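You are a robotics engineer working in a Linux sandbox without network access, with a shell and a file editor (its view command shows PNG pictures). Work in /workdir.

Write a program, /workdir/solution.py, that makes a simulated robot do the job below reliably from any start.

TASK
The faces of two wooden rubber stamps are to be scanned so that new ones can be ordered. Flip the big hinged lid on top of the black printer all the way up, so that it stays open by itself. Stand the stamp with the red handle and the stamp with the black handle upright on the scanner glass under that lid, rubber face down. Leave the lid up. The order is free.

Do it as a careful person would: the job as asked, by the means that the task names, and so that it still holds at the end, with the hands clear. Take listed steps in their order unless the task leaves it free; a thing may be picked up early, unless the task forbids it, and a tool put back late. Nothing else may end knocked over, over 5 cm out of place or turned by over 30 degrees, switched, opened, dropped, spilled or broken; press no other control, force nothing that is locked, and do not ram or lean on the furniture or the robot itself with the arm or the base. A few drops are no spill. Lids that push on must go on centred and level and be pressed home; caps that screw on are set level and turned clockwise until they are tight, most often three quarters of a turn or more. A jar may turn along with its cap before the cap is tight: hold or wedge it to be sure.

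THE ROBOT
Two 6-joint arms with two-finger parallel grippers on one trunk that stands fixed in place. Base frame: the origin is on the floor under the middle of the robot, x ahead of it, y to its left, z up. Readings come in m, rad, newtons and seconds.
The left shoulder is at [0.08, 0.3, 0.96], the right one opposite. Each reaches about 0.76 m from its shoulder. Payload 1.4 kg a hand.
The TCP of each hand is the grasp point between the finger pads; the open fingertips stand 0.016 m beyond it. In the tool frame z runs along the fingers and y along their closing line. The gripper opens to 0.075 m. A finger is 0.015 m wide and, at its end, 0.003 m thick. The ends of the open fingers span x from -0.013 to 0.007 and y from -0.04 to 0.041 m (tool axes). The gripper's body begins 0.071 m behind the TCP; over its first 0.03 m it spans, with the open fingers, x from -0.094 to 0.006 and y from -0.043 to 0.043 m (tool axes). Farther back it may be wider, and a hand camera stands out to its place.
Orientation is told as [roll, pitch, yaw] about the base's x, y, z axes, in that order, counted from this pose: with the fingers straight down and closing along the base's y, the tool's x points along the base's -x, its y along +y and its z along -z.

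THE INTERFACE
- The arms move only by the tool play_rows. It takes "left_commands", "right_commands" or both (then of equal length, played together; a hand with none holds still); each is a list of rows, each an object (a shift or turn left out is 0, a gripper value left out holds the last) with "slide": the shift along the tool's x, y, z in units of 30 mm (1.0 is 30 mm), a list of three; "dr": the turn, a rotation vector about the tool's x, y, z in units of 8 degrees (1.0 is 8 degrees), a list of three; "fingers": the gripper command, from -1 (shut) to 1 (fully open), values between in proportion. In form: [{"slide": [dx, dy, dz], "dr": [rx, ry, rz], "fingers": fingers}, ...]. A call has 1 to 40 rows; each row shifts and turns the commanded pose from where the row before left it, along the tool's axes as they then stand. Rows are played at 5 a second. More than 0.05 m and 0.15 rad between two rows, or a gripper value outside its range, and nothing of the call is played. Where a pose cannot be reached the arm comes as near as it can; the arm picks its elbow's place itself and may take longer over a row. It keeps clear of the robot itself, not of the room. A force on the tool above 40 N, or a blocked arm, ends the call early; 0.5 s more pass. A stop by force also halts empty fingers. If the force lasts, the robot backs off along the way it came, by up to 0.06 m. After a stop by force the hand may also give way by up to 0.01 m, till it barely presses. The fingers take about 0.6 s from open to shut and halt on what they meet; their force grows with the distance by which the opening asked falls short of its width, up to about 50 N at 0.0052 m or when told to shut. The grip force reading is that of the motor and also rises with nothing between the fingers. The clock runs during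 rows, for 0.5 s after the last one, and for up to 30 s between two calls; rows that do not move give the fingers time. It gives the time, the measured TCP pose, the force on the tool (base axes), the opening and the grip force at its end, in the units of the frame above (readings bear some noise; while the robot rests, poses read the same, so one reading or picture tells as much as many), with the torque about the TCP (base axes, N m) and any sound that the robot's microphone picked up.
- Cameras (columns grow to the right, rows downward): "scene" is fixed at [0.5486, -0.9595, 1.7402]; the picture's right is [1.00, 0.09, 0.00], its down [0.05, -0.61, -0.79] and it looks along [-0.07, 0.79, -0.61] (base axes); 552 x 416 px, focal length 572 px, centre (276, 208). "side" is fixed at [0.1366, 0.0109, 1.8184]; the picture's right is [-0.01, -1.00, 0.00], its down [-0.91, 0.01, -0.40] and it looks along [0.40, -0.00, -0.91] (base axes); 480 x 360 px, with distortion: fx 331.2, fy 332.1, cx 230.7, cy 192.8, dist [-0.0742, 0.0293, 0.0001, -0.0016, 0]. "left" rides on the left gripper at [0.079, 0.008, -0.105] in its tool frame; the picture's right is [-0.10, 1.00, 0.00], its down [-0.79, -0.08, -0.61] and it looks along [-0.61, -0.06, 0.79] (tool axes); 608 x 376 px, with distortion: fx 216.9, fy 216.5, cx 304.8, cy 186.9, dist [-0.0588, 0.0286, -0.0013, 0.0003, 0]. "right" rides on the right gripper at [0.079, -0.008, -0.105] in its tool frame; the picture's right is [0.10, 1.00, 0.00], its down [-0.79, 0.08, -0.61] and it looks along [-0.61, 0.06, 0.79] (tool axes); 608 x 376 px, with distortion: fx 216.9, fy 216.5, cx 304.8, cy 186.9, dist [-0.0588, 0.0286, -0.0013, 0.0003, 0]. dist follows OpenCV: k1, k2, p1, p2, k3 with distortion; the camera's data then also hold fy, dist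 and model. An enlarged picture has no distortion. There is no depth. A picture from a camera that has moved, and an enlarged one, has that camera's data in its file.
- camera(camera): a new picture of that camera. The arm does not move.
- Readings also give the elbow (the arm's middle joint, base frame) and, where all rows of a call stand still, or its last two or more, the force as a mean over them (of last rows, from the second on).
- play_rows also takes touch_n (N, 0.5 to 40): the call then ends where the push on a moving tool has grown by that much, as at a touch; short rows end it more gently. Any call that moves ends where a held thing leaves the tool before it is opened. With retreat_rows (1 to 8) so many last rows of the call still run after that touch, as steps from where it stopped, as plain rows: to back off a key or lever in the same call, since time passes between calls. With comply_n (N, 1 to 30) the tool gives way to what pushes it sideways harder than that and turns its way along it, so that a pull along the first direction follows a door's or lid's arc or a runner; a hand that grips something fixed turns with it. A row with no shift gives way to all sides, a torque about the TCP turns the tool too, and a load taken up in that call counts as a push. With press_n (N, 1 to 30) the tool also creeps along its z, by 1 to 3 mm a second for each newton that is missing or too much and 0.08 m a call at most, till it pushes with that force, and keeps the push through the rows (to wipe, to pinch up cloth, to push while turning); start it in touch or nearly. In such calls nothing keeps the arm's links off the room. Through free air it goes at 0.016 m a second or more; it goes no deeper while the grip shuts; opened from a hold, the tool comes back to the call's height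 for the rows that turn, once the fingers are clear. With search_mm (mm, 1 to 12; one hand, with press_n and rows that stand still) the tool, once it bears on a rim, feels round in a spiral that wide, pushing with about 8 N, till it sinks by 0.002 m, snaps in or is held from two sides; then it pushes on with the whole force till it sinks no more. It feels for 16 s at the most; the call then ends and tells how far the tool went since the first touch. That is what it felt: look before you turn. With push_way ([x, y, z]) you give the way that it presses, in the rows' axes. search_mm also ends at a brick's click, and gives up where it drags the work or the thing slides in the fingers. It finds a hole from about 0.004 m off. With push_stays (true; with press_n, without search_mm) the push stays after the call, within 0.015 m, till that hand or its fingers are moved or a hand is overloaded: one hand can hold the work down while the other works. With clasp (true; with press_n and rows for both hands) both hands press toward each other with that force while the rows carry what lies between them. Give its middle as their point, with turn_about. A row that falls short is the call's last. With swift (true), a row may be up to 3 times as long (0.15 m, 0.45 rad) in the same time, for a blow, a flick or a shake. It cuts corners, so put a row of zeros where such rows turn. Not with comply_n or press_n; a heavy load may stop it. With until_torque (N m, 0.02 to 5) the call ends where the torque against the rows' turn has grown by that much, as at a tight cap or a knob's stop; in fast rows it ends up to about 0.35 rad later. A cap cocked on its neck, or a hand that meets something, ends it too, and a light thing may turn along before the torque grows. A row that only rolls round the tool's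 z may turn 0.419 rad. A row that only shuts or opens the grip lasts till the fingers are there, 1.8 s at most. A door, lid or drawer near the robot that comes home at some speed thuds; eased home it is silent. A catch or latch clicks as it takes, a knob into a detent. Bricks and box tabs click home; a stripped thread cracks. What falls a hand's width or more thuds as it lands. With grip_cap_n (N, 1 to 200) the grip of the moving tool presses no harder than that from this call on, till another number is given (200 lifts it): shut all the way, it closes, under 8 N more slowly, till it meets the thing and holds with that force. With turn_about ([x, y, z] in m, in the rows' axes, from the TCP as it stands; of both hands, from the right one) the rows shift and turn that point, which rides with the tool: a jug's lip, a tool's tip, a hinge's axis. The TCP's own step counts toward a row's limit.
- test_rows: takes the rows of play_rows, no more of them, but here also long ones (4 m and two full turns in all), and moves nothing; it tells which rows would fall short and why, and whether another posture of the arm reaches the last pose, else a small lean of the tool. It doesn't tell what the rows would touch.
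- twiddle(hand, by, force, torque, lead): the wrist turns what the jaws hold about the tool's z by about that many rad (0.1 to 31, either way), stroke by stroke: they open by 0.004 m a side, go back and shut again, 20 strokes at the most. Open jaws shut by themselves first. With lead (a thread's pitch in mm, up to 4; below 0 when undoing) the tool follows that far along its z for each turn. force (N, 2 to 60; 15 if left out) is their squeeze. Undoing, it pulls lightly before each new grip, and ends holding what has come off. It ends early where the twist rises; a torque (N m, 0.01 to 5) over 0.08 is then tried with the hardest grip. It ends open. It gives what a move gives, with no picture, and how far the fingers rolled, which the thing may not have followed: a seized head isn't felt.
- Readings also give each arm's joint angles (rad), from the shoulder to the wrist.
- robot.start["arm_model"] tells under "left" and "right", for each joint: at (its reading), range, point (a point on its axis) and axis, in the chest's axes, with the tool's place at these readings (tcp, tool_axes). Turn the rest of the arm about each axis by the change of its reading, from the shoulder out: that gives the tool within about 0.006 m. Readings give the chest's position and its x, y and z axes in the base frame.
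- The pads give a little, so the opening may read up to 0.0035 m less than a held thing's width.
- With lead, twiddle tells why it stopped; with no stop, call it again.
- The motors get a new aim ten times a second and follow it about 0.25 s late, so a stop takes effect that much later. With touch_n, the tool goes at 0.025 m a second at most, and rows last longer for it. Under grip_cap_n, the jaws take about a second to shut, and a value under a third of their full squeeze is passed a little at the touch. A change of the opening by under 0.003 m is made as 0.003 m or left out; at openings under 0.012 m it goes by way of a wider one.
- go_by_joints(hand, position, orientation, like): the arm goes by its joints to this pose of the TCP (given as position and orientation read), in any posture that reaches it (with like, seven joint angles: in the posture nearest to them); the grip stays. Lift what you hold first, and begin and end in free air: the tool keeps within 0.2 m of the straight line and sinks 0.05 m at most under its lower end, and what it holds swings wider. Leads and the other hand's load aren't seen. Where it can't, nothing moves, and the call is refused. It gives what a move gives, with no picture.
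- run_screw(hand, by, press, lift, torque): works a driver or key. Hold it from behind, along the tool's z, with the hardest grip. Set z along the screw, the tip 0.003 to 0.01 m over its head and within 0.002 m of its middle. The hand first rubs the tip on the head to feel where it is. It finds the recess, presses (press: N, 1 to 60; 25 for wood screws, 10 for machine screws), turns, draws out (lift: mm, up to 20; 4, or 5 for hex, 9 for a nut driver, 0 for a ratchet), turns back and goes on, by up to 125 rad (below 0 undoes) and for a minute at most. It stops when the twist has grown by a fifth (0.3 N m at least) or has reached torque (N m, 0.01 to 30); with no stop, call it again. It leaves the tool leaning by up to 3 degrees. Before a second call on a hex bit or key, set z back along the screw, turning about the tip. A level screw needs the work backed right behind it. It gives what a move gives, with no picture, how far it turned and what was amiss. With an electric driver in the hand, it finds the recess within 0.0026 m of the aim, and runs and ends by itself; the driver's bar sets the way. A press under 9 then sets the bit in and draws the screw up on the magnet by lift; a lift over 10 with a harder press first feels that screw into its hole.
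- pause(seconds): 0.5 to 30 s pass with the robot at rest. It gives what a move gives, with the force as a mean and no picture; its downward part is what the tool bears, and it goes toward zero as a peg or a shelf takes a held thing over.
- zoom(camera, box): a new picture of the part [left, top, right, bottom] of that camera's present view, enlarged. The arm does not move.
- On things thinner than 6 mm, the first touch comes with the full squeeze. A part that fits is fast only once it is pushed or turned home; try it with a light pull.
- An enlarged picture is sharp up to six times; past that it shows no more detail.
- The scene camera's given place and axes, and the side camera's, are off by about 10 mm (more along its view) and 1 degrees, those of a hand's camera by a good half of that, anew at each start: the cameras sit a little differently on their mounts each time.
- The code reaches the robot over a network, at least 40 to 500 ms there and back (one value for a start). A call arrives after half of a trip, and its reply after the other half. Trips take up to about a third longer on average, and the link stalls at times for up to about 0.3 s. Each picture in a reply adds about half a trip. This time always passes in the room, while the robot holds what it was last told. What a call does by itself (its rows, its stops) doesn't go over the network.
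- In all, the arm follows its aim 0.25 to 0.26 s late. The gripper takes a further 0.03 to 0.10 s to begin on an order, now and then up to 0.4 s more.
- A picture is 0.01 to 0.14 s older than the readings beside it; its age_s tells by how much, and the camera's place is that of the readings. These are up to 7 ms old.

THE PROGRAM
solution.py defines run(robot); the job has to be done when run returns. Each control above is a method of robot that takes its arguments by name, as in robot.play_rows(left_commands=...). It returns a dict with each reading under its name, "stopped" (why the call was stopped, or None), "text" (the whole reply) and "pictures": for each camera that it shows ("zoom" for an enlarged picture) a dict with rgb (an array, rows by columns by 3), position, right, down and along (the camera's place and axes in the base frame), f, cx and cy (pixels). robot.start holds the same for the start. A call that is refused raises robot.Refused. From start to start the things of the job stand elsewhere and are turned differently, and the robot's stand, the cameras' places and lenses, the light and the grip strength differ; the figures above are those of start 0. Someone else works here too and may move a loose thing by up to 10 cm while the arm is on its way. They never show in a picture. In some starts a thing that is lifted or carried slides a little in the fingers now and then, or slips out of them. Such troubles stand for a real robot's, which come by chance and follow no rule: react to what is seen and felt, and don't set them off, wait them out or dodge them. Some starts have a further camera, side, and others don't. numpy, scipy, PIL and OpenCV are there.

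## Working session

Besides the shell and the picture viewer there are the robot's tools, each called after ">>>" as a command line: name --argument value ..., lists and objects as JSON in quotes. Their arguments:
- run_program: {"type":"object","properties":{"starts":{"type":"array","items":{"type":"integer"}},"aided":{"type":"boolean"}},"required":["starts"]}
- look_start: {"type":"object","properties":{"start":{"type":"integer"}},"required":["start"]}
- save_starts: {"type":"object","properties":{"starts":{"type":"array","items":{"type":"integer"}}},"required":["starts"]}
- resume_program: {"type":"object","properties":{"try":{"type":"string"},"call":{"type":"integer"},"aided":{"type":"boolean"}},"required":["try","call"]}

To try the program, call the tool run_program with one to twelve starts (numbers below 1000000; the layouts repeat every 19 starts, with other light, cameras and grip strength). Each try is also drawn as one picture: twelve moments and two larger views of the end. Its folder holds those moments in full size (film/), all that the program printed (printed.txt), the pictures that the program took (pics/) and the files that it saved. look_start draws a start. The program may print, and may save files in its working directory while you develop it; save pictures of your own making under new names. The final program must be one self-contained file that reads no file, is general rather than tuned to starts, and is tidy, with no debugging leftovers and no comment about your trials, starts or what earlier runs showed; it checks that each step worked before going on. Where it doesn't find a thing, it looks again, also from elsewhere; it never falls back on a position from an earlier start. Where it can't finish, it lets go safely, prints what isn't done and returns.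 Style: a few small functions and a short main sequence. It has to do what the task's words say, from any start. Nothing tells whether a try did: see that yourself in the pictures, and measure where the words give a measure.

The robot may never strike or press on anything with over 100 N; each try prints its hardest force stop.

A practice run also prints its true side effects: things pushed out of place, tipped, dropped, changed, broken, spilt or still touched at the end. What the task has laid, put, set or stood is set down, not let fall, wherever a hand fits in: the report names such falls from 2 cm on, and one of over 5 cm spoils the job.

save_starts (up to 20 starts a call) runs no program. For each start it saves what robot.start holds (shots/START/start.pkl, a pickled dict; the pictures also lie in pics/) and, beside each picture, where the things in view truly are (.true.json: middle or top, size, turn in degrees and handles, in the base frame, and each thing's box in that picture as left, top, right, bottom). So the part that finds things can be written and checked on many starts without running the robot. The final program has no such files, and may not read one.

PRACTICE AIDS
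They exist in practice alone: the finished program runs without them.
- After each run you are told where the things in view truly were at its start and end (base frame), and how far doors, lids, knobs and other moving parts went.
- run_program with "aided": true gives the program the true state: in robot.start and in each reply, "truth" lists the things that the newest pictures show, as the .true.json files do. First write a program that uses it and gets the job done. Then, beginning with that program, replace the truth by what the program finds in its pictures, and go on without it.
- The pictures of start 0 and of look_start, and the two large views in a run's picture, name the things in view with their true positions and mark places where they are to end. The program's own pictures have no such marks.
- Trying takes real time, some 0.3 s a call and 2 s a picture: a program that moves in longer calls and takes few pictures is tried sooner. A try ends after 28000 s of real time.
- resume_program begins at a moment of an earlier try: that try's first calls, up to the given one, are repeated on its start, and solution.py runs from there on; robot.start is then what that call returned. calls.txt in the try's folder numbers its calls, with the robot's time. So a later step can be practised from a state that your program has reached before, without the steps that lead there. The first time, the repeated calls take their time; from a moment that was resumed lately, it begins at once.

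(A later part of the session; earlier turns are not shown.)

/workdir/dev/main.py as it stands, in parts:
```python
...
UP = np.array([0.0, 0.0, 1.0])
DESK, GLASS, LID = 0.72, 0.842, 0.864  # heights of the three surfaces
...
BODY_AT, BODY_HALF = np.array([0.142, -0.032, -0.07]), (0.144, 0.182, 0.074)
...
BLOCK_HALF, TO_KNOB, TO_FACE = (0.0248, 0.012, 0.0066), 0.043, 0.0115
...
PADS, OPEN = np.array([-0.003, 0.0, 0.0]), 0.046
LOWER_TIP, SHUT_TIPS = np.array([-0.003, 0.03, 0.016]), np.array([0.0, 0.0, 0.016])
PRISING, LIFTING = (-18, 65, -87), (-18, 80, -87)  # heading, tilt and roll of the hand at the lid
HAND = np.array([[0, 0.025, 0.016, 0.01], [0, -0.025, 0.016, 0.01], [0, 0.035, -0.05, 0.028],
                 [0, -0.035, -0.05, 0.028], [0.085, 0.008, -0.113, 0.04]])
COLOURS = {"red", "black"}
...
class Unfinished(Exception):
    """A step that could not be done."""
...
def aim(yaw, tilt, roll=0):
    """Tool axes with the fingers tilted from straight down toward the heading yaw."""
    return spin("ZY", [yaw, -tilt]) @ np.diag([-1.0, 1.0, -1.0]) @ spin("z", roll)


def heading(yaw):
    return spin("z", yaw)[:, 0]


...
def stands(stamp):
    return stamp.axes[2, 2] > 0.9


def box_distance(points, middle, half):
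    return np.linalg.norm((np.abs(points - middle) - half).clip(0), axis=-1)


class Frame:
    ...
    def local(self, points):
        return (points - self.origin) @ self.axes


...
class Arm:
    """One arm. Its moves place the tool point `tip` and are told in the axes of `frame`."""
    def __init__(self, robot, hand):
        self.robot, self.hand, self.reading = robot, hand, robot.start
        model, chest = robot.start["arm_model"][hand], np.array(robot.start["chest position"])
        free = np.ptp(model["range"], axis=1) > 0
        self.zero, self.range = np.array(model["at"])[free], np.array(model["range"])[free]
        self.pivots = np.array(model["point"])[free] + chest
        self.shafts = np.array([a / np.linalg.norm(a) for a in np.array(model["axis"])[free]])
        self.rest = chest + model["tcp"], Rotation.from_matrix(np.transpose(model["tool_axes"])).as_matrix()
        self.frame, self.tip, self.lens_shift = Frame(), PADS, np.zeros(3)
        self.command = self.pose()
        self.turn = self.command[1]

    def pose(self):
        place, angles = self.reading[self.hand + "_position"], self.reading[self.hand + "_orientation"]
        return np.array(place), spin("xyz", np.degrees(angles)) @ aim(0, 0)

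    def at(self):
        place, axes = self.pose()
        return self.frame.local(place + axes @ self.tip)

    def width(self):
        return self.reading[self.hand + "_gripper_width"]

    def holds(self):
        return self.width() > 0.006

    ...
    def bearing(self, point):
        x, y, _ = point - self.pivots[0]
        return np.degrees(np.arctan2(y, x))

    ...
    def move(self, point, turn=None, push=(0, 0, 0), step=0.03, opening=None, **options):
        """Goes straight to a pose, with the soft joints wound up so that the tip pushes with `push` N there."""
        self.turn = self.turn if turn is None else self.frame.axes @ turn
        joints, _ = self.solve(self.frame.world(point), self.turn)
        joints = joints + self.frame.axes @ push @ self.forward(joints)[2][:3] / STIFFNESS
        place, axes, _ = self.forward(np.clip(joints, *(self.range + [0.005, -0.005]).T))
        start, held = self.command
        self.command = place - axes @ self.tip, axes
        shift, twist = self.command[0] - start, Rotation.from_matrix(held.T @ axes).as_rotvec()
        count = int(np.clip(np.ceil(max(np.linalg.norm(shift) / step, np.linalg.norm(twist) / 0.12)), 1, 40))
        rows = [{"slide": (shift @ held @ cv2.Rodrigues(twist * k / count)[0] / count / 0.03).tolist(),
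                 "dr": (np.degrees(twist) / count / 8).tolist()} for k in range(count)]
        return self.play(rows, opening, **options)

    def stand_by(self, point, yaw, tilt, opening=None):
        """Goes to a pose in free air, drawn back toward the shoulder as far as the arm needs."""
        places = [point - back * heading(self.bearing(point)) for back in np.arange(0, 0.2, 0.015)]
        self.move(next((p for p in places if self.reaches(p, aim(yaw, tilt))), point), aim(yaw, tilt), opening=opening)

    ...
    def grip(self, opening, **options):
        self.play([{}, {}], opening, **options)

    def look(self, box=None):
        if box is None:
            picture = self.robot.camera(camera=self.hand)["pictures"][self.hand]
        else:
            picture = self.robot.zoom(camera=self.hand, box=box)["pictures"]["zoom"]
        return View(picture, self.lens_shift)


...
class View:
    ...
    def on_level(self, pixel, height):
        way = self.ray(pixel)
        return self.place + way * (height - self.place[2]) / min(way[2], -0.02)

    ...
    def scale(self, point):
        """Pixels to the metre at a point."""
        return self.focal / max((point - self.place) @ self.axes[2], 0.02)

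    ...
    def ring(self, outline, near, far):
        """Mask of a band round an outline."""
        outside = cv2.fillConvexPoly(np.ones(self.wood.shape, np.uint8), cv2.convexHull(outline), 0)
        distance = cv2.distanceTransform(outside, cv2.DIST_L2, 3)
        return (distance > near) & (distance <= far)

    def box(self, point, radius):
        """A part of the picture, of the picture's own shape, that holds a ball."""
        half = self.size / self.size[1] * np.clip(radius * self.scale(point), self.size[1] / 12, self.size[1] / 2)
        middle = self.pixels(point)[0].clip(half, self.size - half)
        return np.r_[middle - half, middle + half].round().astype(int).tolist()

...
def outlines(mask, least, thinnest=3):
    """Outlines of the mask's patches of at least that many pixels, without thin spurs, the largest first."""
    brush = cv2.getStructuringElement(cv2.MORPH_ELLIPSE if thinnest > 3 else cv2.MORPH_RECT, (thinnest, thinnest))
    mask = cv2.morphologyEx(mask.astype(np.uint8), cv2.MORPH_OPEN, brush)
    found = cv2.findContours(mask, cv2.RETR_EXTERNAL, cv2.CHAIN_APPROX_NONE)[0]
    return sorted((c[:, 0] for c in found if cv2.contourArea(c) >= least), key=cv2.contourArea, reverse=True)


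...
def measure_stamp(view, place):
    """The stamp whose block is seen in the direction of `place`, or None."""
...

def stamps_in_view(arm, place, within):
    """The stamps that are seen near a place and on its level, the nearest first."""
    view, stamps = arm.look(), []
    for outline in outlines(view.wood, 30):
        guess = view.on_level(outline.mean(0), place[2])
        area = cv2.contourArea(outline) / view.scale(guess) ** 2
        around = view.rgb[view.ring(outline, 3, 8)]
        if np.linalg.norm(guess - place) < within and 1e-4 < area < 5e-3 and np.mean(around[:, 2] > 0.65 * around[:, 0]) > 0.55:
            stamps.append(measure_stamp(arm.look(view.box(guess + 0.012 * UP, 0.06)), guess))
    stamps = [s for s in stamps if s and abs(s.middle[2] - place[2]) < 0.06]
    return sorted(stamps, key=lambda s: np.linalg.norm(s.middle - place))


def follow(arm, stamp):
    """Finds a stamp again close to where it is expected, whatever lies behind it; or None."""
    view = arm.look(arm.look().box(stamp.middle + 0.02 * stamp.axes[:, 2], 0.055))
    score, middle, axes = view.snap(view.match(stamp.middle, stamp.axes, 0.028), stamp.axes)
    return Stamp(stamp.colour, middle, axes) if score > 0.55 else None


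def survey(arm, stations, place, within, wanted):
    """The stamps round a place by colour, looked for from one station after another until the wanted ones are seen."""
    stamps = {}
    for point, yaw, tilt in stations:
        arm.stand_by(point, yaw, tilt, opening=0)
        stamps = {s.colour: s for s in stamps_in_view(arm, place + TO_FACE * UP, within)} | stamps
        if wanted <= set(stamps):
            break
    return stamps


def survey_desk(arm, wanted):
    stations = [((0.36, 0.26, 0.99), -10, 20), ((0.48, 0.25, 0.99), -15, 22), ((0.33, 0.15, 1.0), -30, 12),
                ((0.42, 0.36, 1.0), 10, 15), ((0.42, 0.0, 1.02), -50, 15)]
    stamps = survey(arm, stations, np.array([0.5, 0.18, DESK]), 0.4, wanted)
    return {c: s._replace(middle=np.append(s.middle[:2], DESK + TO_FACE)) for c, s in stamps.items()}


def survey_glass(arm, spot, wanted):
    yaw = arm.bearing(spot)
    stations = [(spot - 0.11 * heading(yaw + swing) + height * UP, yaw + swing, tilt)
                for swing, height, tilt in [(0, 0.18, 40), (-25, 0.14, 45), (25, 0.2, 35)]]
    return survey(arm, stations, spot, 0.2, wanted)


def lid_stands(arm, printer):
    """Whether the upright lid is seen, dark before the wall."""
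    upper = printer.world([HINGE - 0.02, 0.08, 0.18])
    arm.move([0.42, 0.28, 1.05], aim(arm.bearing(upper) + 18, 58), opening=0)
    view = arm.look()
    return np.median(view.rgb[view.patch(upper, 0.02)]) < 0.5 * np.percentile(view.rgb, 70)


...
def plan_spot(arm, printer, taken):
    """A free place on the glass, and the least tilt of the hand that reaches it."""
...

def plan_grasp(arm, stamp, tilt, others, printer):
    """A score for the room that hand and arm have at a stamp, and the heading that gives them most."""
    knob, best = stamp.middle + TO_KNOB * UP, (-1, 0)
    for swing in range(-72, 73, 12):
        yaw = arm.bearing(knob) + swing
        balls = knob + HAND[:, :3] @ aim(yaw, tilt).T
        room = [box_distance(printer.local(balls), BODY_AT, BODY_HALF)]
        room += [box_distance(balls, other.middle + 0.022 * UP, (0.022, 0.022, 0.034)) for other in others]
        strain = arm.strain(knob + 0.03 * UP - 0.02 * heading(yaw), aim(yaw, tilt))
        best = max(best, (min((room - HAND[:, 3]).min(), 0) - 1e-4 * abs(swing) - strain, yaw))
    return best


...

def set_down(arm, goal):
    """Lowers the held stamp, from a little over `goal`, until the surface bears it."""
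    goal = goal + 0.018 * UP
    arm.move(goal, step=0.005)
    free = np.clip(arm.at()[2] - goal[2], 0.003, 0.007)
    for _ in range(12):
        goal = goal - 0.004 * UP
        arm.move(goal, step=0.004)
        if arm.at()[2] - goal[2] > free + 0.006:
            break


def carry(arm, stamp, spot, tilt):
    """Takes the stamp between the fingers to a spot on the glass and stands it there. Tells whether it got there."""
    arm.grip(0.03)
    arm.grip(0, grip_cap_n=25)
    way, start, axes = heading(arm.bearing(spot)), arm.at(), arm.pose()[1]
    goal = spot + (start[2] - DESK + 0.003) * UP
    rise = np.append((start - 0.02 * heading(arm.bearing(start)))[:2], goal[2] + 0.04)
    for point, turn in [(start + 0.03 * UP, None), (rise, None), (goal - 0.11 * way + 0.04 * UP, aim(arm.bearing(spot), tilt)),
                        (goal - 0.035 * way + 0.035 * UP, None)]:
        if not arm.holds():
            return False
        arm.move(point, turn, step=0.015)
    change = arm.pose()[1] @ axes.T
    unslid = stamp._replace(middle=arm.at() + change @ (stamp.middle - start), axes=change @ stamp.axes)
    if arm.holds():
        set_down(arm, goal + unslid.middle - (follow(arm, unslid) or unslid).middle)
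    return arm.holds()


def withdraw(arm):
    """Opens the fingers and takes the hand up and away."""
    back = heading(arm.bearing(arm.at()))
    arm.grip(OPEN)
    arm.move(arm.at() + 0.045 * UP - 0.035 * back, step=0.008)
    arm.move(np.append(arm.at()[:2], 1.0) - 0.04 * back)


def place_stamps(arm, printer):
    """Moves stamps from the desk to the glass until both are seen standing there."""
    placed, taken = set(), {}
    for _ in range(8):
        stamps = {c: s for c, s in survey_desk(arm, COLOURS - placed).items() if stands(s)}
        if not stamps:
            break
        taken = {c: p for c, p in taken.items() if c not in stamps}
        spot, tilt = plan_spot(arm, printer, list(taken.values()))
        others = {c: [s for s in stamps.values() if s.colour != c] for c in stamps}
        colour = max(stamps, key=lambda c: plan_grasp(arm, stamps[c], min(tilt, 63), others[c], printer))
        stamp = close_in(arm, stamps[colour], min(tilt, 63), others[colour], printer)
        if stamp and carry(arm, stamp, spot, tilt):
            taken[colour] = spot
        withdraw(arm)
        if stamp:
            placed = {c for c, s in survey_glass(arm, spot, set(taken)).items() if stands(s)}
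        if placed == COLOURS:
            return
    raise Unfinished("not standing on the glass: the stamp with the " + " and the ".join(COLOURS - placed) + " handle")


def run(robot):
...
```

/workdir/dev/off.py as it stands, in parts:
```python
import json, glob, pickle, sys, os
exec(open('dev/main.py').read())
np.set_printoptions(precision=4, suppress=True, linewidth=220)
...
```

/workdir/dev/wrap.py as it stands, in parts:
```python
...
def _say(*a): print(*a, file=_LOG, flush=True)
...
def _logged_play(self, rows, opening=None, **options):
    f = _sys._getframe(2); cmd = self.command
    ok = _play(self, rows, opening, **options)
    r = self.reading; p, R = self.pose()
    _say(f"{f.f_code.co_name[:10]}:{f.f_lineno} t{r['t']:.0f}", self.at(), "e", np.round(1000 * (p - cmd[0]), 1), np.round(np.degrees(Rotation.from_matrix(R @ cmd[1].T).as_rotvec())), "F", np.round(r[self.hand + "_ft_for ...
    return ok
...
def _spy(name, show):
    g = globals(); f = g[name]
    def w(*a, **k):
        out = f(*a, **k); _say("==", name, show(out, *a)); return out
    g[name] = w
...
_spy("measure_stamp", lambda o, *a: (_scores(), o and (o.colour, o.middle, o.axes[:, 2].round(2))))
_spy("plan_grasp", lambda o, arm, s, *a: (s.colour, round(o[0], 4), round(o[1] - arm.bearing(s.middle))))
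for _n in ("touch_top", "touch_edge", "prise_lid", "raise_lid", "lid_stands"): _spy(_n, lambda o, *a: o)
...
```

```bash
cd /workdir; python - <<'E'
s=open('dev/main.py').read()
def rep(a,b,new):
    global s
    i=s.index(a); j=s.index(b,i); s=s[:i]+new+s[j:]
rep("def stamps_in_view","def follow",'''def stamps_in_view(arm, place, within):
    """The stamps that are seen near a place and on its level, by colour."""
    view, stamps = arm.look(), []
    for outline in outlines(view.wood, 30):
        guess = view.on_level(outline.mean(0), place[2])
        area = cv2.contourArea(outline) / view.scale(guess) ** 2
        around = view.rgb[view.ring(outline, 3, 8)]
        if np.linalg.norm(guess - place) < within and 1e-4 < area < 5e-3 and np.mean(around[:, 2] > 0.65 * around[:, 0]) > 0.55:
            stamps.append(measure_stamp(arm.look(view.box(guess + 0.012 * UP, 0.06)), guess))
    stamps = [s for s in stamps if s and abs(s.middle[2] - place[2]) < 0.06]
    return {s.colour: s for s in sorted(stamps, key=lambda s: -np.linalg.norm(s.middle - place))}


''')
rep("def survey(","def lid_stands",'''def survey(arm, stations, place, within, wanted):
    """The stamps round a place by colour, looked for from one station after another until the wanted ones are seen."""
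    stamps, place = {}, place + TO_FACE * UP
    for point, yaw, tilt in stations:
        arm.stand_by(point, yaw, tilt, opening=0)
        stamps = stamps_in_view(arm, place, within) | stamps
        if wanted <= set(stamps):
            break
    return {c: s._replace(middle=np.append(s.middle[:2], place[2])) for c, s in stamps.items()}


def survey_desk(arm, wanted):
    stations = [((0.36, 0.26, 0.99), -10, 20), ((0.48, 0.25, 0.99), -15, 22), ((0.33, 0.15, 1.0), -30, 12),
                ((0.42, 0.36, 1.0), 10, 15), ((0.42, 0.0, 1.02), -50, 15)]
    return survey(arm, stations, np.array([0.5, 0.18, DESK]), 0.4, wanted)


def survey_glass(arm, spot, wanted):
    yaw = arm.bearing(spot)
    stations = [(spot - back * heading(yaw + swing) + height * UP, yaw + swing, tilt)
                for swing, back, height, tilt in [(0, 0.11, 0.18, 40), (-25, 0.11, 0.14, 45), (15, 0.17, 0.18, 30)]]
    return survey(arm, stations, spot, 0.2, wanted)


''')
rep("def plan_grasp","def set_down",'''def plan_grasp(arm, printer, stamp, tilt, others):
    """A score for the room that hand and arm have at a stamp, and the heading that gives them most."""
    knob, best = stamp.middle + TO_KNOB * UP, (-1, 0)
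    for swing in range(-72, 73, 12):
        yaw = arm.bearing(knob) + swing
        balls = knob + HAND[:, :3] @ aim(yaw, tilt).T
        room = [box_distance(printer.local(balls), BODY_AT, BODY_HALF)]
        room += [box_distance(balls, other.middle + 0.022 * UP, (0.022, 0.022, 0.034)) for other in others]
        strain = arm.strain(knob + 0.03 * UP - 0.02 * heading(yaw), aim(yaw, tilt))
        best = max(best, (min((room - HAND[:, 3]).min(), 0) - 1e-4 * abs(swing) - strain, yaw))
    return best


def plan_move(arm, printer, stamp, stamps):
    """A score for taking this stamp next, with its colour, its spot on the glass and the hand's tilt there."""
    others = [other for other in stamps.values() if other is not stamp]
    spot, tilt = plan_spot(arm, printer, [other.middle - TO_FACE * UP for other in others if other.middle[2] > GLASS])
    return plan_grasp(arm, printer, stamp, min(tilt, GRASP_TILT), others)[0], stamp.colour, spot, tilt


def approach(arm, printer, stamp, tilt, others):
    """Looks at a stamp from above, then takes the open hand to just short of it. Gives the stamp, or None if it has gone."""
    yaw, place = arm.bearing(stamp.middle), stamp.middle
    arm.stand_by(place + 0.15 * UP - 0.02 * heading(yaw), yaw, 25, opening=0.06)
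    seen = stamps_in_view(arm, place, 0.15)
    stamp = seen.pop(stamp.colour, None)
    if not stamp or not stands(stamp) or np.linalg.norm(stamp.middle - place) > 0.05:
        return None
    yaw = plan_grasp(arm, printer, stamp, tilt, (others | seen).values())[1]
    before = stamp.middle + TO_KNOB * stamp.axes[:, 2] + 0.03 * UP - 0.02 * heading(yaw)
    arrived = arm.move(before + 0.06 * UP, aim(yaw, tilt)) and arm.move(before, step=0.015)
    return stamp if arrived else None


def close_in(arm, stamp):
    """Brings the open fingers round a stamp's knob, looking again at every step. Gives the stamp, or None."""
    goal = arm.goal
    for slack in (0, 1, 1, 1.3, 1.6, 2):
        stamp = follow(arm, stamp)
        if not stamp or not stands(stamp):
            return None
        miss = stamp.middle + (TO_KNOB - 0.001) * stamp.axes[:, 2] - arm.at()
        if np.linalg.norm(miss @ arm.turn / [0.0035, 0.003, 0.006]) < slack:
            return stamp
        goal = goal + miss
        arm.move(goal + 0.03 * UP - 0.02 * arm.facing(), step=0.015, opening=OPEN)
        arm.move(goal, step=0.01)
    return None


''')
rep("def carry","def withdraw",'''def carry(arm, stamp, spot, tilt):
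    """Takes the stamp between the fingers to a spot on the glass and stands it there. Tells whether it got there."""
    arm.grip(0.03)
    arm.grip(0, grip_cap_n=25)
    way, start, axes = heading(arm.bearing(spot)), arm.at(), arm.pose()[1]
    goal = spot + (start[2] - (GLASS if start[2] > GLASS else DESK) + 0.003) * UP
    rise = np.append((start - 0.02 * heading(arm.bearing(start)))[:2], goal[2] + 0.04)
    for point, turn in [(start + 0.03 * UP, None), (rise, None), (goal - 0.11 * way + 0.04 * UP, aim(arm.bearing(spot), tilt)),
                        (goal - 0.035 * way + 0.035 * UP, None)]:
        if not arm.holds():
            return False
        arm.move(point, turn, step=0.015)
    change = arm.pose()[1] @ axes.T
    unslid = stamp._replace(middle=arm.at() + change @ (stamp.middle - start), axes=change @ stamp.axes)
    if arm.holds():
        set_down(arm, goal + unslid.middle - (follow(arm, unslid) or unslid).middle)
    return arm.holds()


''')
rep("def withdraw","def run",'''def withdraw(arm):
    """Opens the fingers and takes the hand up and away."""
    arm.grip(OPEN)
    arm.move(arm.at() + 0.045 * UP - 0.035 * arm.facing(), step=0.008)
    arm.move(np.append(arm.at()[:2], 1.0))


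def place_stamps(arm, printer):
    """Moves stamps to the glass until both are seen standing where they were set down."""
    stamps, spots, placed = {}, {}, set()
    for _ in range(8):
        stamps |= survey_desk(arm, COLOURS - placed)
        moves = [plan_move(arm, printer, s, stamps) for c, s in stamps.items() if c not in placed and stands(s)]
        if not moves:
            break
        _, colour, spot, tilt = max(moves, key=lambda move: move[0])
        stamp = approach(arm, printer, stamps.pop(colour), min(tilt, GRASP_TILT), stamps)
        stamp = stamp and close_in(arm, stamp)
        if stamp and carry(arm, stamp, spot, tilt):
            stamps[colour], spots[colour] = stamp._replace(middle=spot + TO_FACE * UP), spot
        withdraw(arm)
        seen = survey_glass(arm, spot, COLOURS - {c for c, s in stamps.items() if s.middle[2] < GLASS})
        placed = {c for c in spots.keys() & seen if stands(seen[c]) and np.linalg.norm(seen[c].middle - spots[c]) < 0.05}
        stamps |= {c: seen[c] for c in seen.keys() - placed}
        if placed == COLOURS:
            return
    raise Unfinished("not standing on the glass: the stamp with the " + " and the ".join(COLOURS - placed) + " handle")


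''')
s=s.replace('''    def width(self):
''','''    def facing(self):
        """The level direction in which the fingers point."""
        return heading(np.degrees(np.arctan2(self.turn[1, 2], self.turn[0, 2])))

    def width(self):
''')
s=s.replace('''        self.turn = self.command[1]
''','''        self.goal, self.turn = self.command
''')
s=s.replace('''        self.turn = self.turn if turn is None else self.frame.axes @ turn
''','''        self.goal, self.turn = point, self.turn if turn is None else self.frame.axes @ turn
''')
s=s.replace('''PRISING, LIFTING =''','''GRASP_TILT = 63  # at more tilt than this the camera would meet the desk
PRISING, LIFTING =''')
open('dev/main.py','w').write(s)
w=open('dev/wrap.py').read()
w=w.replace('lambda o, arm, s, *a: (s.colour','lambda o, arm, p, s, *a: (s.colour')
w+='_spy("approach", lambda o, *a: bool(o))\n_spy("carry", lambda o, *a: bool(o))\n'
open('dev/wrap.py','w').write(w)
E
cat > dev/fault.py <<'E'

# Test harness: opens the fingers once during each stamp's first carry, or spoils the survey.
_move = Arm.move; _n = {}
def _faulty(self, point, turn=None, **k):
    f = _sys._getframe(1)
    if f.f_code.co_name == "carry":
        c = f.f_locals["stamp"].colour; _n[c] = _n.get(c, 0) + 1
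        salt = int(abs(self.robot.start["left_position"][0]) * 1e4) + 2 * (c == "red")
        if _n[c] == 1 + salt % 4:
            _say("!! drop", c, "in leg", _n[c])
            play = Arm.play
            def p(arm, rows, opening=None, **o):
                rows[len(rows) * 2 // 3]["fingers"] = 2 * 0.032 / 0.075 - 1
                return play(arm, rows, opening, **o)
            Arm.play = p
            _move(self, point, turn, **k); Arm.play = play
            self.grip(0.032); self.grip(0)
            return False
    return _move(self, point, turn, **k)
Arm.move = _faulty
E
sed -i 's/f = _sys._getframe(2); cmd = self.command/f = _sys._getframe(2); cmd = self.command\n    while f.f_code.co_name in ("_faulty", "p", "move"): f = f.f_back/' dev/wrap.py
cat dev/main.py dev/wrap.py dev/fault.py > solution.py; python -m py_compile solution.py && echo ok
```

```text
ok
```

>>> run_program --starts '[57,58,62,69,72,75]' --aided true

```text
start 57: the program ran to its end; ended at 277 s after 231 calls; force stops 0; side effects: paid stamp tipped; paid stamp was dropped, not set down; paid stamp was let fall 11 cm into its place; picture: runs/030_start57/film.png
truly, at the start (base frame, m): scanner lid middle [0.664, -0.07, 0.855], turned to -0.0 degrees (shut 0.0, open 88.0); paid stamp middle [0.396, 0.277, 0.754], turned -145.0 degrees; scanner glass top [0.663, -0.07, 0.842], turned -90.0 degrees; true copy stamp middle [0.481, 0.225, 0.754], turned -118.0 degrees; printer power key middle [0.561, -0.254, 0.864], slid to -0.0 (shut 0.0, open 0.002); printer copy key middle [0.587, -0.254, 0.864], slid to -0.0 (shut 0.0, open 0.002); handwritten note middle [0.545, -0.404, 0.75], its own corners [[0.452, -0.452, 0.75], [0.626, -0.471, 0.75], [0.638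, -0.356, 0.75], [0.464, -0.338, 0.75]], 100% lying open; printer output flap middle [0.535, -0.102, 0.787], turned to 0.0 degrees (shut 0.0, open 88.0); paper slip middle [0.424, -0.095, 0.72], its own corners [[0.415, -0.145, 0.72], [0.474, -0.08, 0.72], [0.434, -0.044, 0.72], [0.375, -0.109, 0.72]], 100% lying open; usb lead middle [0.544, -0.543, 0.768]; paper cassette middle [0.609, -0.102, 0.734], slid to 0.0 (shut 0.0, open 0.165); wad of copy paper middle [0.623, -0.102, 0.733], turned -90.0 degrees; printer plug middle [0.711, -0.421, 0.784], turned 12.0 degrees; printer cord middle [0.73, -0.338, 0.763]; power strip middle [0.711, -0.421, 0.765], turned 12.0 degrees; calculator zero key middle [0.461, -0.637, 0.781], slid to -0.0 (shut 0.0, open 0.002)
truly, at the end (base frame, m): scanner lid middle [0.788, -0.069, 0.987], turned to 88.0 degrees (shut 0.0, open 88.0); paid stamp middle [0.339, 0.225, 0.739], turned 28.0 degrees; scanner glass top [0.673, -0.07, 0.842], turned -90.0 degrees; true copy stamp middle [0.619, -0.047, 0.876], turned -138.0 degrees; printer power key middle [0.571, -0.254, 0.864], slid to -0.0 (shut 0.0, open 0.002); printer copy key middle [0.597, -0.254, 0.864], slid to -0.0 (shut 0.0, open 0.002); printer test page key middle [0.623, -0.254, 0.864], slid to -0.0 (shut 0.0, open 0.002); handwritten note middle [0.545, -0.404, 0.75], its own corners [[0.452, -0.452, 0.75], [0.626, -0.47, 0.75], [0.638, -0.356, 0.75], [0.464, -0.338, 0.75]], 100% lying open; printer head cleaning key middle [0.649, -0.254, 0.864], slid to -0.0 (shut 0.0, open 0.002); printer output flap middle [0.545, -0.102, 0.787], turned to 0.0 degrees (shut 0.0, open 88.0); paper slip middle [0.424, -0.095, 0.72], its own corners [[0.415, -0.145, 0.72], [0.474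, -0.08, 0.72], [0.434, -0.044, 0.72], [0.375, -0.109, 0.72]], 100% lying open; usb lead middle [0.544, -0.543, 0.768]; power strip switch middle [0.667, -0.426, 0.783], turned to 12.0 degrees (shut -12.0, open 12.0); calculator zero key middle [0.461, -0.637, 0.781], slid to -0.0 (shut 0.0, open 0.002); calculator point key middle [0.48, -0.64, 0.781], slid to -0.0 (shut 0.0, open 0.002); printer plug middle [0.711, -0.418, 0.784], turned 10.0 degrees
truly, parts that move: scanner lid turns from 0 (shut) to 88 (open) degrees: -0 at the start, -0 to 88 on the way, 88 at the end; printer power key slides from 0 (shut) to 2 (open) mm: -0 at the start, -0 to -0 on the way, -0 at the end; printer copy key slides from 0 (shut) to 2 (open) mm: -0 at the start, -0 to -0 on the way, -0 at the end; printer output flap turns from 0 (shut) to 88 (open) degrees: 0 at the start, 0 to 0 on the way, 0 at the end; paper cassette slides from 0 (shut) to 165 (open) mm: 0 at the start, 0 to 0 on the way, 0 at the end; calculator zero key slides from 0 (shut) to 2 (open) mm: -0 at the start, -0 to -0 on the way, -0 at the end; printer test page key slides from 0 (shut) to 2 (open) mm: -0 at the start, -0 to -0 on the way, -0 at the end; printer head cleaning key slides from 0 (shut) to 2 (open) mm: -0 at the start, -0 to -0 on the way, -0 at the end
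Not done: not standing on the glass: the stamp with the red handle

start 58: the program ran to its end; ended at 303 s after 196 calls; force stops 0; side effects: true copy stamp tipped; true copy stamp was dropped, not set down; true copy stamp was let fall 16 cm into its place; picture: runs/030_start58/film.png
truly, at the start (base frame, m): scanner lid middle [0.664, -0.12, 0.855], turned to -0.0 degrees (shut 0.0, open 88.0); paid stamp middle [0.407, 0.137, 0.754], turned -58.0 degrees; scanner glass top [0.663, -0.12, 0.842], turned -90.0 degrees; true copy stamp middle [0.467, 0.305, 0.754], turned 129.0 degrees; printer power key middle [0.561, -0.304, 0.864], slid to -0.0 (shut 0.0, open 0.002); printer copy key middle [0.587, -0.304, 0.864], slid to -0.0 (shut 0.0, open 0.002); printer test page key middle [0.613, -0.304, 0.864], slid to -0.0 (shut 0.0, open 0.002); printer output flap middle [0.535, -0.152, 0.787], turned to 0.0 degrees (shut 0.0, open 88.0); paper slip middle [0.424, -0.145, 0.72], its own corners [[0.415, -0.195, 0.72], [0.474, -0.13, 0.72], [0.434, -0.094, 0.72], [0.375, -0.159, 0.72]], 100% lying open; printer head cleaning key middle [0.639, -0.304, 0.864], slid to -0.0 (shut 0.0, open 0.002); handwritten note middle [0.545, -0.454, 0.75], its own corners [[0.452, -0.502, 0.75], [0.626, -0.521, 0.75], [0.638, -0.406, 0.75], [0.464, -0.388, 0.75]], 100% lying open; paper cassette middle [0.609, -0.152, 0.734], slid to 0.0 (shut 0.0, open 0.165); wad of copy paper middle [0.623, -0.152, 0.733], turned -90.0 degrees; power strip switch middle [0.667, -0.481, 0.783], turned to 12.0 degrees (shut -12.0, open 12.0); usb lead middle [0.544, -0.593, 0.768]; printer middle [0.681, -0.152, 0.794], turned -90.0 degrees
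truly, at the end (base frame, m): scanner lid middle [0.785, -0.12, 0.987], turned to 88.0 degrees (shut 0.0, open 88.0); paid stamp middle [0.612, -0.095, 0.876], turned -65.0 degrees; scanner glass top [0.671, -0.121, 0.842], turned -89.0 degrees; true copy stamp middle [0.532, 0.214, 0.733], turned 18.0 degrees; printer power key middle [0.571, -0.306, 0.864], slid to -0.0 (shut 0.0, open 0.002); printer copy key middle [0.597, -0.306, 0.864], slid to -0.0 (shut 0.0, open 0.002); printer test page key middle [0.623, -0.306, 0.864], slid to -0.0 (shut 0.0, open 0.002); printer head cleaning key middle [0.649, -0.306, 0.864], slid to -0.0 (shut 0.0, open 0.002); printer output flap middle [0.544, -0.155, 0.787], turned to 0.0 degrees (shut 0.0, open 88.0); handwritten note middle [0.545, -0.454, 0.75], its own corners [[0.452, -0.502, 0.75], [0.626, -0.52, 0.75], [0.638, -0.406, 0.75], [0.464, -0.388, 0.75]], 100% lying open; paper slip middle [0.424, -0.145, 0.72], its own corners [[0.415, -0.195, 0.72], [0.474, -0.13, 0.72], [0.434, -0.094, 0.72], [0.375, -0.159, 0.72]], 100% lying open; usb lead middle [0.544, -0.593, 0.768]; power strip switch middle [0.667, -0.476, 0.783], turned to 12.0 degrees (shut -12.0, open 12.0); paper cassette middle [0.617, -0.154, 0.734], slid to 0.0 (shut 0.0, open 0.165); wad of copy paper middle [0.631, -0.154, 0.733], turned -89.0 degrees; printer plug middle [0.711, -0.468, 0.784], turned 10.0 degrees
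truly, parts that move: scanner lid turns from 0 (shut) to 88 (open) degrees: -0 at the start, -0 to 88 on the way, 88 at the end; printer power key slides from 0 (shut) to 2 (open) mm: -0 at the start, -0 to -0 on the way, -0 at the end; printer copy key slides from 0 (shut) to 2 (open) mm: -0 at the start, -0 to -0 on the way, -0 at the end; printer test page key slides from 0 (shut) to 2 (open) mm: -0 at the start, -0 to -0 on the way, -0 at the end; printer output flap turns from 0 (shut) to 88 (open) degrees: 0 at the start, 0 to 0 on the way, 0 at the end; printer head cleaning key slides from 0 (shut) to 2 (open) mm: -0 at the start, -0 to -0 on the way, -0 at the end; paper cassette slides from 0 (shut) to 165 (open) mm: 0 at the start, 0 to 0 on the way, 0 at the end; power strip switch turns from -12 (shut) to 12 (open) degrees: 12 at the start, 12 to 12 on the way, 12 at the end
Not done: not standing on the glass: the stamp with the black handle

start 62: the program ran to its end; ended at 244 s after 191 calls; force stops 1, the hardest at 40 N; side effects: paid stamp tipped; paid stamp was dropped, not set down; paid stamp was let fall 17 cm into its place; picture: runs/030_start62/film.png
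truly, at the start (base frame, m): scanner lid middle [0.714, -0.07, 0.855], turned to -0.0 degrees (shut 0.0, open 88.0); paid stamp middle [0.593, 0.191, 0.754], turned 108.0 degrees; scanner glass top [0.713, -0.07, 0.842], turned -90.0 degrees; true copy stamp middle [0.501, 0.214, 0.754], turned -96.0 degrees; printer power key middle [0.611, -0.254, 0.864], slid to -0.0 (shut 0.0, open 0.002); printer copy key middle [0.637, -0.254, 0.864], slid to -0.0 (shut 0.0, open 0.002); handwritten note middle [0.595, -0.404, 0.75], its own corners [[0.502, -0.452, 0.75], [0.676, -0.471, 0.75], [0.688, -0.356, 0.75], [0.514, -0.338, 0.75]], 100% lying open; printer test page key middle [0.663, -0.254, 0.864], slid to -0.0 (shut 0.0, open 0.002); paper slip middle [0.474, -0.095, 0.72], its own corners [[0.465, -0.145, 0.72], [0.524, -0.08, 0.72], [0.484, -0.044, 0.72], [0.425, -0.109, 0.72]], 100% lying open; printer output flap middle [0.585, -0.102, 0.787], turned to 0.0 degrees (shut 0.0, open 88.0); printer head cleaning key middle [0.689, -0.254, 0.864], slid to -0.0 (shut 0.0, open 0.002); usb lead middle [0.594, -0.543, 0.768]; power strip switch middle [0.717, -0.431, 0.783], turned to 12.0 degrees (shut -12.0, open 12.0); paper cassette middle [0.659, -0.102, 0.734], slid to 0.0 (shut 0.0, open 0.165); calculator zero key middle [0.511, -0.637, 0.781], slid to -0.0 (shut 0.0, open 0.002); wad of copy paper middle [0.673, -0.102, 0.733], turned -90.0 degrees
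truly, at the end (base frame, m): scanner lid middle [0.838, -0.069, 0.987], turned to 88.0 degrees (shut 0.0, open 88.0); paid stamp middle [0.61, 0.117, 0.733], turned 77.0 degrees; scanner glass top [0.723, -0.069, 0.842], turned -90.0 degrees; true copy stamp middle [0.662, -0.032, 0.876], turned -115.0 degrees; printer power key middle [0.621, -0.253, 0.864], slid to -0.0 (shut 0.0, open 0.002); printer copy key middle [0.647, -0.253, 0.864], slid to -0.0 (shut 0.0, open 0.002); printer test page key middle [0.673, -0.253, 0.864], slid to -0.0 (shut 0.0, open 0.002); handwritten note middle [0.595, -0.404, 0.75], its own corners [[0.502, -0.452, 0.75], [0.676, -0.47, 0.75], [0.688, -0.356, 0.75], [0.514, -0.338, 0.75]], 100% lying open; printer head cleaning key middle [0.699, -0.253, 0.864], slid to -0.0 (shut 0.0, open 0.002); paper slip middle [0.474, -0.095, 0.72], its own corners [[0.465, -0.145, 0.72], [0.524, -0.08, 0.72], [0.484, -0.044, 0.72], [0.425, -0.109, 0.72]], 100% lying open; printer output flap middle [0.595, -0.101, 0.787], turned to 0.0 degrees (shut 0.0, open 88.0); usb lead middle [0.594, -0.543, 0.768]; calculator zero key middle [0.511, -0.637, 0.781], slid to -0.0 (shut 0.0, open 0.002); calculator point key middle [0.53, -0.64, 0.781], slid to -0.0 (shut 0.0, open 0.002); power strip switch middle [0.717, -0.426, 0.783], turned to 12.0 degrees (shut -12.0, open 12.0); calculator double zero key middle [0.507, -0.657, 0.781], slid to -0.0 (shut 0.0, open 0.002)
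truly, parts that move: scanner lid turns from 0 (shut) to 88 (open) degrees: -0 at the start, -0 to 88 on the way, 88 at the end; printer power key slides from 0 (shut) to 2 (open) mm: -0 at the start, -0 to -0 on the way, -0 at the end; printer copy key slides from 0 (shut) to 2 (open) mm: -0 at the start, -0 to -0 on the way, -0 at the end; printer test page key slides from 0 (shut) to 2 (open) mm: -0 at the start, -0 to -0 on the way, -0 at the end; printer output flap turns from 0 (shut) to 88 (open) degrees: 0 at the start, 0 to 0 on the way, 0 at the end; printer head cleaning key slides from 0 (shut) to 2 (open) mm: -0 at the start, -0 to -0 on the way, -0 at the end; power strip switch turns from -12 (shut) to 12 (open) degrees: 12 at the start, 12 to 12 on the way, 12 at the end; paper cassette slides from 0 (shut) to 165 (open) mm: 0 at the start, 0 to 0 on the way, 0 at the end
Not done: not standing on the glass: the stamp with the red handle

start 69: the program ran to its end; ended at 255 s after 185 calls; force stops 0; side effects: paid stamp tipped; paid stamp was dropped, not set down; paid stamp was let fall 15 cm into its place; picture: runs/030_start69/film.png
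truly, at the start (base frame, m): scanner lid middle [0.614, -0.07, 0.855], turned to -0.0 degrees (shut 0.0, open 88.0); paid stamp middle [0.348, 0.164, 0.754], turned -153.0 degrees; scanner glass top [0.613, -0.07, 0.842], turned -90.0 degrees; true copy stamp middle [0.504, 0.362, 0.754], turned -147.0 degrees; printer power key middle [0.511, -0.254, 0.864], slid to -0.0 (shut 0.0, open 0.002); printer copy key middle [0.537, -0.254, 0.864], slid to -0.0 (shut 0.0, open 0.002); printer test page key middle [0.563, -0.254, 0.864], slid to -0.0 (shut 0.0, open 0.002); handwritten note middle [0.495, -0.404, 0.75], its own corners [[0.402, -0.452, 0.75], [0.576, -0.471, 0.75], [0.588, -0.356, 0.75], [0.414, -0.338, 0.75]], 100% lying open; printer head cleaning key middle [0.589, -0.254, 0.864], slid to -0.0 (shut 0.0, open 0.002); printer output flap middle [0.485, -0.102, 0.787], turned to 0.0 degrees (shut 0.0, open 88.0); paper slip middle [0.374, -0.095, 0.72], its own corners [[0.365, -0.145, 0.72], [0.424, -0.08, 0.72], [0.384, -0.044, 0.72], [0.325, -0.109, 0.72]], 100% lying open; power strip switch middle [0.617, -0.431, 0.783], turned to 12.0 degrees (shut -12.0, open 12.0); usb lead middle [0.494, -0.543, 0.768]; paper cassette middle [0.559, -0.102, 0.734], slid to 0.0 (shut 0.0, open 0.165); wad of copy paper middle [0.573, -0.102, 0.733], turned -90.0 degrees; printer plug middle [0.661, -0.421, 0.784], turned 12.0 degrees
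truly, at the end (base frame, m): scanner lid middle [0.734, -0.07, 0.987], turned to 88.0 degrees (shut 0.0, open 88.0); paid stamp middle [0.452, 0.216, 0.733], turned -170.0 degrees; scanner glass top [0.619, -0.071, 0.842], turned -90.0 degrees; true copy stamp middle [0.575, -0.046, 0.876], turned 175.0 degrees; printer power key middle [0.518, -0.255, 0.864], slid to -0.0 (shut 0.0, open 0.002); printer copy key middle [0.544, -0.255, 0.864], slid to -0.0 (shut 0.0, open 0.002); printer test page key middle [0.57, -0.255, 0.864], slid to -0.0 (shut 0.0, open 0.002); printer head cleaning key middle [0.596, -0.255, 0.864], slid to -0.0 (shut 0.0, open 0.002); handwritten note middle [0.495, -0.404, 0.75], its own corners [[0.402, -0.452, 0.75], [0.576, -0.471, 0.75], [0.588, -0.356, 0.75], [0.414, -0.338, 0.75]], 100% lying open; printer output flap middle [0.492, -0.103, 0.787], turned to 0.0 degrees (shut 0.0, open 88.0); usb lead middle [0.494, -0.543, 0.768]; power strip switch middle [0.617, -0.431, 0.783], turned to 12.0 degrees (shut -12.0, open 12.0); paper slip middle [0.374, -0.095, 0.72], its own corners [[0.365, -0.145, 0.72], [0.424, -0.08, 0.72], [0.384, -0.044, 0.72], [0.325, -0.109, 0.72]], 100% lying open; printer plug middle [0.661, -0.421, 0.784], turned 12.0 degrees; power strip middle [0.661, -0.421, 0.765], turned 12.0 degrees; printer cord middle [0.686, -0.339, 0.763]
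truly, parts that move: scanner lid turns from 0 (shut) to 88 (open) degrees: -0 at the start, -0 to 88 on the way, 88 at the end; printer power key slides from 0 (shut) to 2 (open) mm: -0 at the start, -0 to -0 on the way, -0 at the end; printer copy key slides from 0 (shut) to 2 (open) mm: -0 at the start, -0 to -0 on the way, -0 at the end; printer test page key slides from 0 (shut) to 2 (open) mm: -0 at the start, -0 to -0 on the way, -0 at the end; printer head cleaning key slides from 0 (shut) to 2 (open) mm: -0 at the start, -0 to -0 on the way, -0 at the end; printer output flap turns from 0 (shut) to 88 (open) degrees: 0 at the start, 0 to 0 on the way, 0 at the end; power strip switch turns from -12 (shut) to 12 (open) degrees: 12 at the start, 12 to 12 on the way, 12 at the end; paper cassette slides from 0 (shut) to 165 (open) mm: 0 at the start, 0 to 0 on the way, 0 at the end
Not done: not standing on the glass: the stamp with the red handle

start 72: the program ran to its end; ended at 231 s after 194 calls; force stops 0; side effects: paid stamp tipped; paid stamp was dropped, not set down; picture: runs/030_start72/film.png
truly, at the start (base frame, m): scanner lid middle [0.664, -0.12, 0.855], turned to -0.0 degrees (shut 0.0, open 88.0); paid stamp middle [0.545, 0.116, 0.754], turned 64.0 degrees; scanner glass top [0.663, -0.12, 0.842], turned -90.0 degrees; true copy stamp middle [0.523, 0.315, 0.754], turned -29.0 degrees; printer power key middle [0.561, -0.304, 0.864], slid to -0.0 (shut 0.0, open 0.002); printer copy key middle [0.587, -0.304, 0.864], slid to -0.0 (shut 0.0, open 0.002); printer test page key middle [0.613, -0.304, 0.864], slid to -0.0 (shut 0.0, open 0.002); printer output flap middle [0.535, -0.152, 0.787], turned to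 0.0 degrees (shut 0.0, open 88.0); paper slip middle [0.424, -0.145, 0.72], its own corners [[0.415, -0.195, 0.72], [0.474, -0.13, 0.72], [0.434, -0.094, 0.72], [0.375, -0.159, 0.72]], 100% lying open; printer head cleaning key middle [0.639, -0.304, 0.864], slid to -0.0 (shut 0.0, open 0.002); handwritten note middle [0.545, -0.454, 0.75], its own corners [[0.452, -0.502, 0.75], [0.626, -0.521, 0.75], [0.638, -0.406, 0.75], [0.464, -0.388, 0.75]], 100% lying open; paper cassette middle [0.609, -0.152, 0.734], slid to 0.0 (shut 0.0, open 0.165); wad of copy paper middle [0.623, -0.152, 0.733], turned -90.0 degrees; usb lead middle [0.544, -0.593, 0.768]; printer middle [0.681, -0.152, 0.794], turned -90.0 degrees; printer cord middle [0.73, -0.388, 0.763]
truly, at the end (base frame, m): scanner lid middle [0.788, -0.12, 0.987], turned to 88.0 degrees (shut 0.0, open 88.0); paid stamp middle [0.528, 0.157, 0.733], turned 176.0 degrees; scanner glass top [0.673, -0.121, 0.842], turned -90.0 degrees; true copy stamp middle [0.606, -0.092, 0.876], turned -65.0 degrees; printer power key middle [0.571, -0.305, 0.864], slid to -0.0 (shut 0.0, open 0.002); printer copy key middle [0.597, -0.305, 0.864], slid to -0.0 (shut 0.0, open 0.002); printer test page key middle [0.623, -0.305, 0.864], slid to -0.0 (shut 0.0, open 0.002); printer head cleaning key middle [0.649, -0.305, 0.864], slid to -0.0 (shut 0.0, open 0.002); printer output flap middle [0.545, -0.153, 0.787], turned to 0.0 degrees (shut 0.0, open 88.0); paper slip middle [0.424, -0.145, 0.72], its own corners [[0.415, -0.195, 0.72], [0.474, -0.13, 0.72], [0.434, -0.094, 0.72], [0.375, -0.159, 0.72]], 100% lying open; handwritten note middle [0.545, -0.454, 0.75], its own corners [[0.452, -0.502, 0.75], [0.626, -0.52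, 0.75], [0.638, -0.406, 0.75], [0.464, -0.388, 0.75]], 100% lying open; paper cassette middle [0.619, -0.153, 0.734], slid to 0.0 (shut 0.0, open 0.165); power strip switch middle [0.667, -0.478, 0.783], turned to 12.0 degrees (shut -12.0, open 12.0); usb lead middle [0.544, -0.593, 0.768]; wad of copy paper middle [0.633, -0.153, 0.733], turned -90.0 degrees; printer plug middle [0.711, -0.469, 0.784], turned 10.0 degrees
truly, parts that move: scanner lid turns from 0 (shut) to 88 (open) degrees: -0 at the start, -0 to 88 on the way, 88 at the end; printer power key slides from 0 (shut) to 2 (open) mm: -0 at the start, -0 to -0 on the way, -0 at the end; printer copy key slides from 0 (shut) to 2 (open) mm: -0 at the start, -0 to -0 on the way, -0 at the end; printer test page key slides from 0 (shut) to 2 (open) mm: -0 at the start, -0 to -0 on the way, -0 at the end; printer output flap turns from 0 (shut) to 88 (open) degrees: 0 at the start, 0 to 0 on the way, 0 at the end; printer head cleaning key slides from 0 (shut) to 2 (open) mm: -0 at the start, -0 to -0 on the way, -0 at the end; paper cassette slides from 0 (shut) to 165 (open) mm: 0 at the start, 0 to 0 on the way, 0 at the end; ink port flap turns from 0 (shut) to 100 (open) degrees: -0 at the start, -0 to -0 on the way, -0 at the end
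Not done: not standing on the glass: the stamp with the red handle

start 75: the program ran to its end; ended at 287 s after 201 calls; force stops 0; side effects: paid stamp tipped; paid stamp was dropped, not set down; paid stamp was let fall 15 cm into its place; picture: runs/030_start75/film.png
truly, at the start (base frame, m): scanner lid middle [0.714, -0.07, 0.855], turned to -0.0 degrees (shut 0.0, open 88.0); paid stamp middle [0.399, 0.13, 0.754], turned 163.0 degrees; scanner glass top [0.713, -0.07, 0.842], turned -90.0 degrees; true copy stamp middle [0.473, 0.164, 0.754], turned 128.0 degrees; printer power key middle [0.611, -0.254, 0.864], slid to -0.0 (shut 0.0, open 0.002); printer copy key middle [0.637, -0.254, 0.864], slid to -0.0 (shut 0.0, open 0.002); handwritten note middle [0.595, -0.404, 0.75], its own corners [[0.502, -0.452, 0.75], [0.676, -0.471, 0.75], [0.688, -0.356, 0.75], [0.514, -0.338, 0.75]], 100% lying open; printer test page key middle [0.663, -0.254, 0.864], slid to -0.0 (shut 0.0, open 0.002); paper slip middle [0.474, -0.095, 0.72], its own corners [[0.465, -0.145, 0.72], [0.524, -0.08, 0.72], [0.484, -0.044, 0.72], [0.425, -0.109, 0.72]], 100% lying open; printer output flap middle [0.585, -0.102, 0.787], turned to 0.0 degrees (shut 0.0, open 88.0); printer head cleaning key middle [0.689, -0.254, 0.864], slid to -0.0 (shut 0.0, open 0.002); usb lead middle [0.594, -0.543, 0.768]; power strip switch middle [0.717, -0.431, 0.783], turned to 12.0 degrees (shut -12.0, open 12.0); paper cassette middle [0.659, -0.102, 0.734], slid to 0.0 (shut 0.0, open 0.165); calculator zero key middle [0.511, -0.637, 0.781], slid to -0.0 (shut 0.0, open 0.002); wad of copy paper middle [0.673, -0.102, 0.733], turned -90.0 degrees
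truly, at the end (base frame, m): scanner lid middle [0.834, -0.069, 0.987], turned to 88.0 degrees (shut 0.0, open 88.0); paid stamp middle [0.468, 0.026, 0.733], turned 89.0 degrees; scanner glass top [0.719, -0.072, 0.842], turned -89.0 degrees; true copy stamp middle [0.655, -0.03, 0.876], turned 118.0 degrees; printer power key middle [0.621, -0.257, 0.864], slid to -0.0 (shut 0.0, open 0.002); printer copy key middle [0.647, -0.257, 0.864], slid to -0.0 (shut 0.0, open 0.002); printer test page key middle [0.673, -0.256, 0.864], slid to -0.0 (shut 0.0, open 0.002); handwritten note middle [0.595, -0.404, 0.75], its own corners [[0.502, -0.452, 0.75], [0.676, -0.47, 0.75], [0.688, -0.356, 0.75], [0.514, -0.338, 0.75]], 100% lying open; printer head cleaning key middle [0.699, -0.256, 0.864], slid to -0.0 (shut 0.0, open 0.002); paper slip middle [0.474, -0.095, 0.72], its own corners [[0.465, -0.145, 0.72], [0.524, -0.08, 0.72], [0.484, -0.044, 0.72], [0.425, -0.109, 0.72]], 100% lying open; printer output flap middle [0.592, -0.106, 0.787], turned to 0.0 degrees (shut 0.0, open 88.0); usb lead middle [0.594, -0.543, 0.768]; calculator zero key middle [0.511, -0.637, 0.781], slid to -0.0 (shut 0.0, open 0.002); calculator point key middle [0.53, -0.64, 0.781], slid to -0.0 (shut 0.0, open 0.002); power strip switch middle [0.717, -0.425, 0.783], turned to 12.0 degrees (shut -12.0, open 12.0); calculator double zero key middle [0.507, -0.657, 0.781], slid to -0.0 (shut 0.0, open 0.002)
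truly, parts that move: scanner lid turns from 0 (shut) to 88 (open) degrees: -0 at the start, -0 to 88 on the way, 88 at the end; printer power key slides from 0 (shut) to 2 (open) mm: -0 at the start, -0 to -0 on the way, -0 at the end; printer copy key slides from 0 (shut) to 2 (open) mm: -0 at the start, -0 to -0 on the way, -0 at the end; printer test page key slides from 0 (shut) to 2 (open) mm: -0 at the start, -0 to -0 on the way, -0 at the end; printer output flap turns from 0 (shut) to 88 (open) degrees: 0 at the start, 0 to 0 on the way, 0 at the end; printer head cleaning key slides from 0 (shut) to 2 (open) mm: -0 at the start, -0 to -0 on the way, -0 at the end; power strip switch turns from -12 (shut) to 12 (open) degrees: 12 at the start, 12 to 12 on the way, 12 at the end; paper cassette slides from 0 (shut) to 165 (open) mm: 0 at the start, 0 to 0 on the way, 0 at the end
Not done: not standing on the glass: the stamp with the red handle
```

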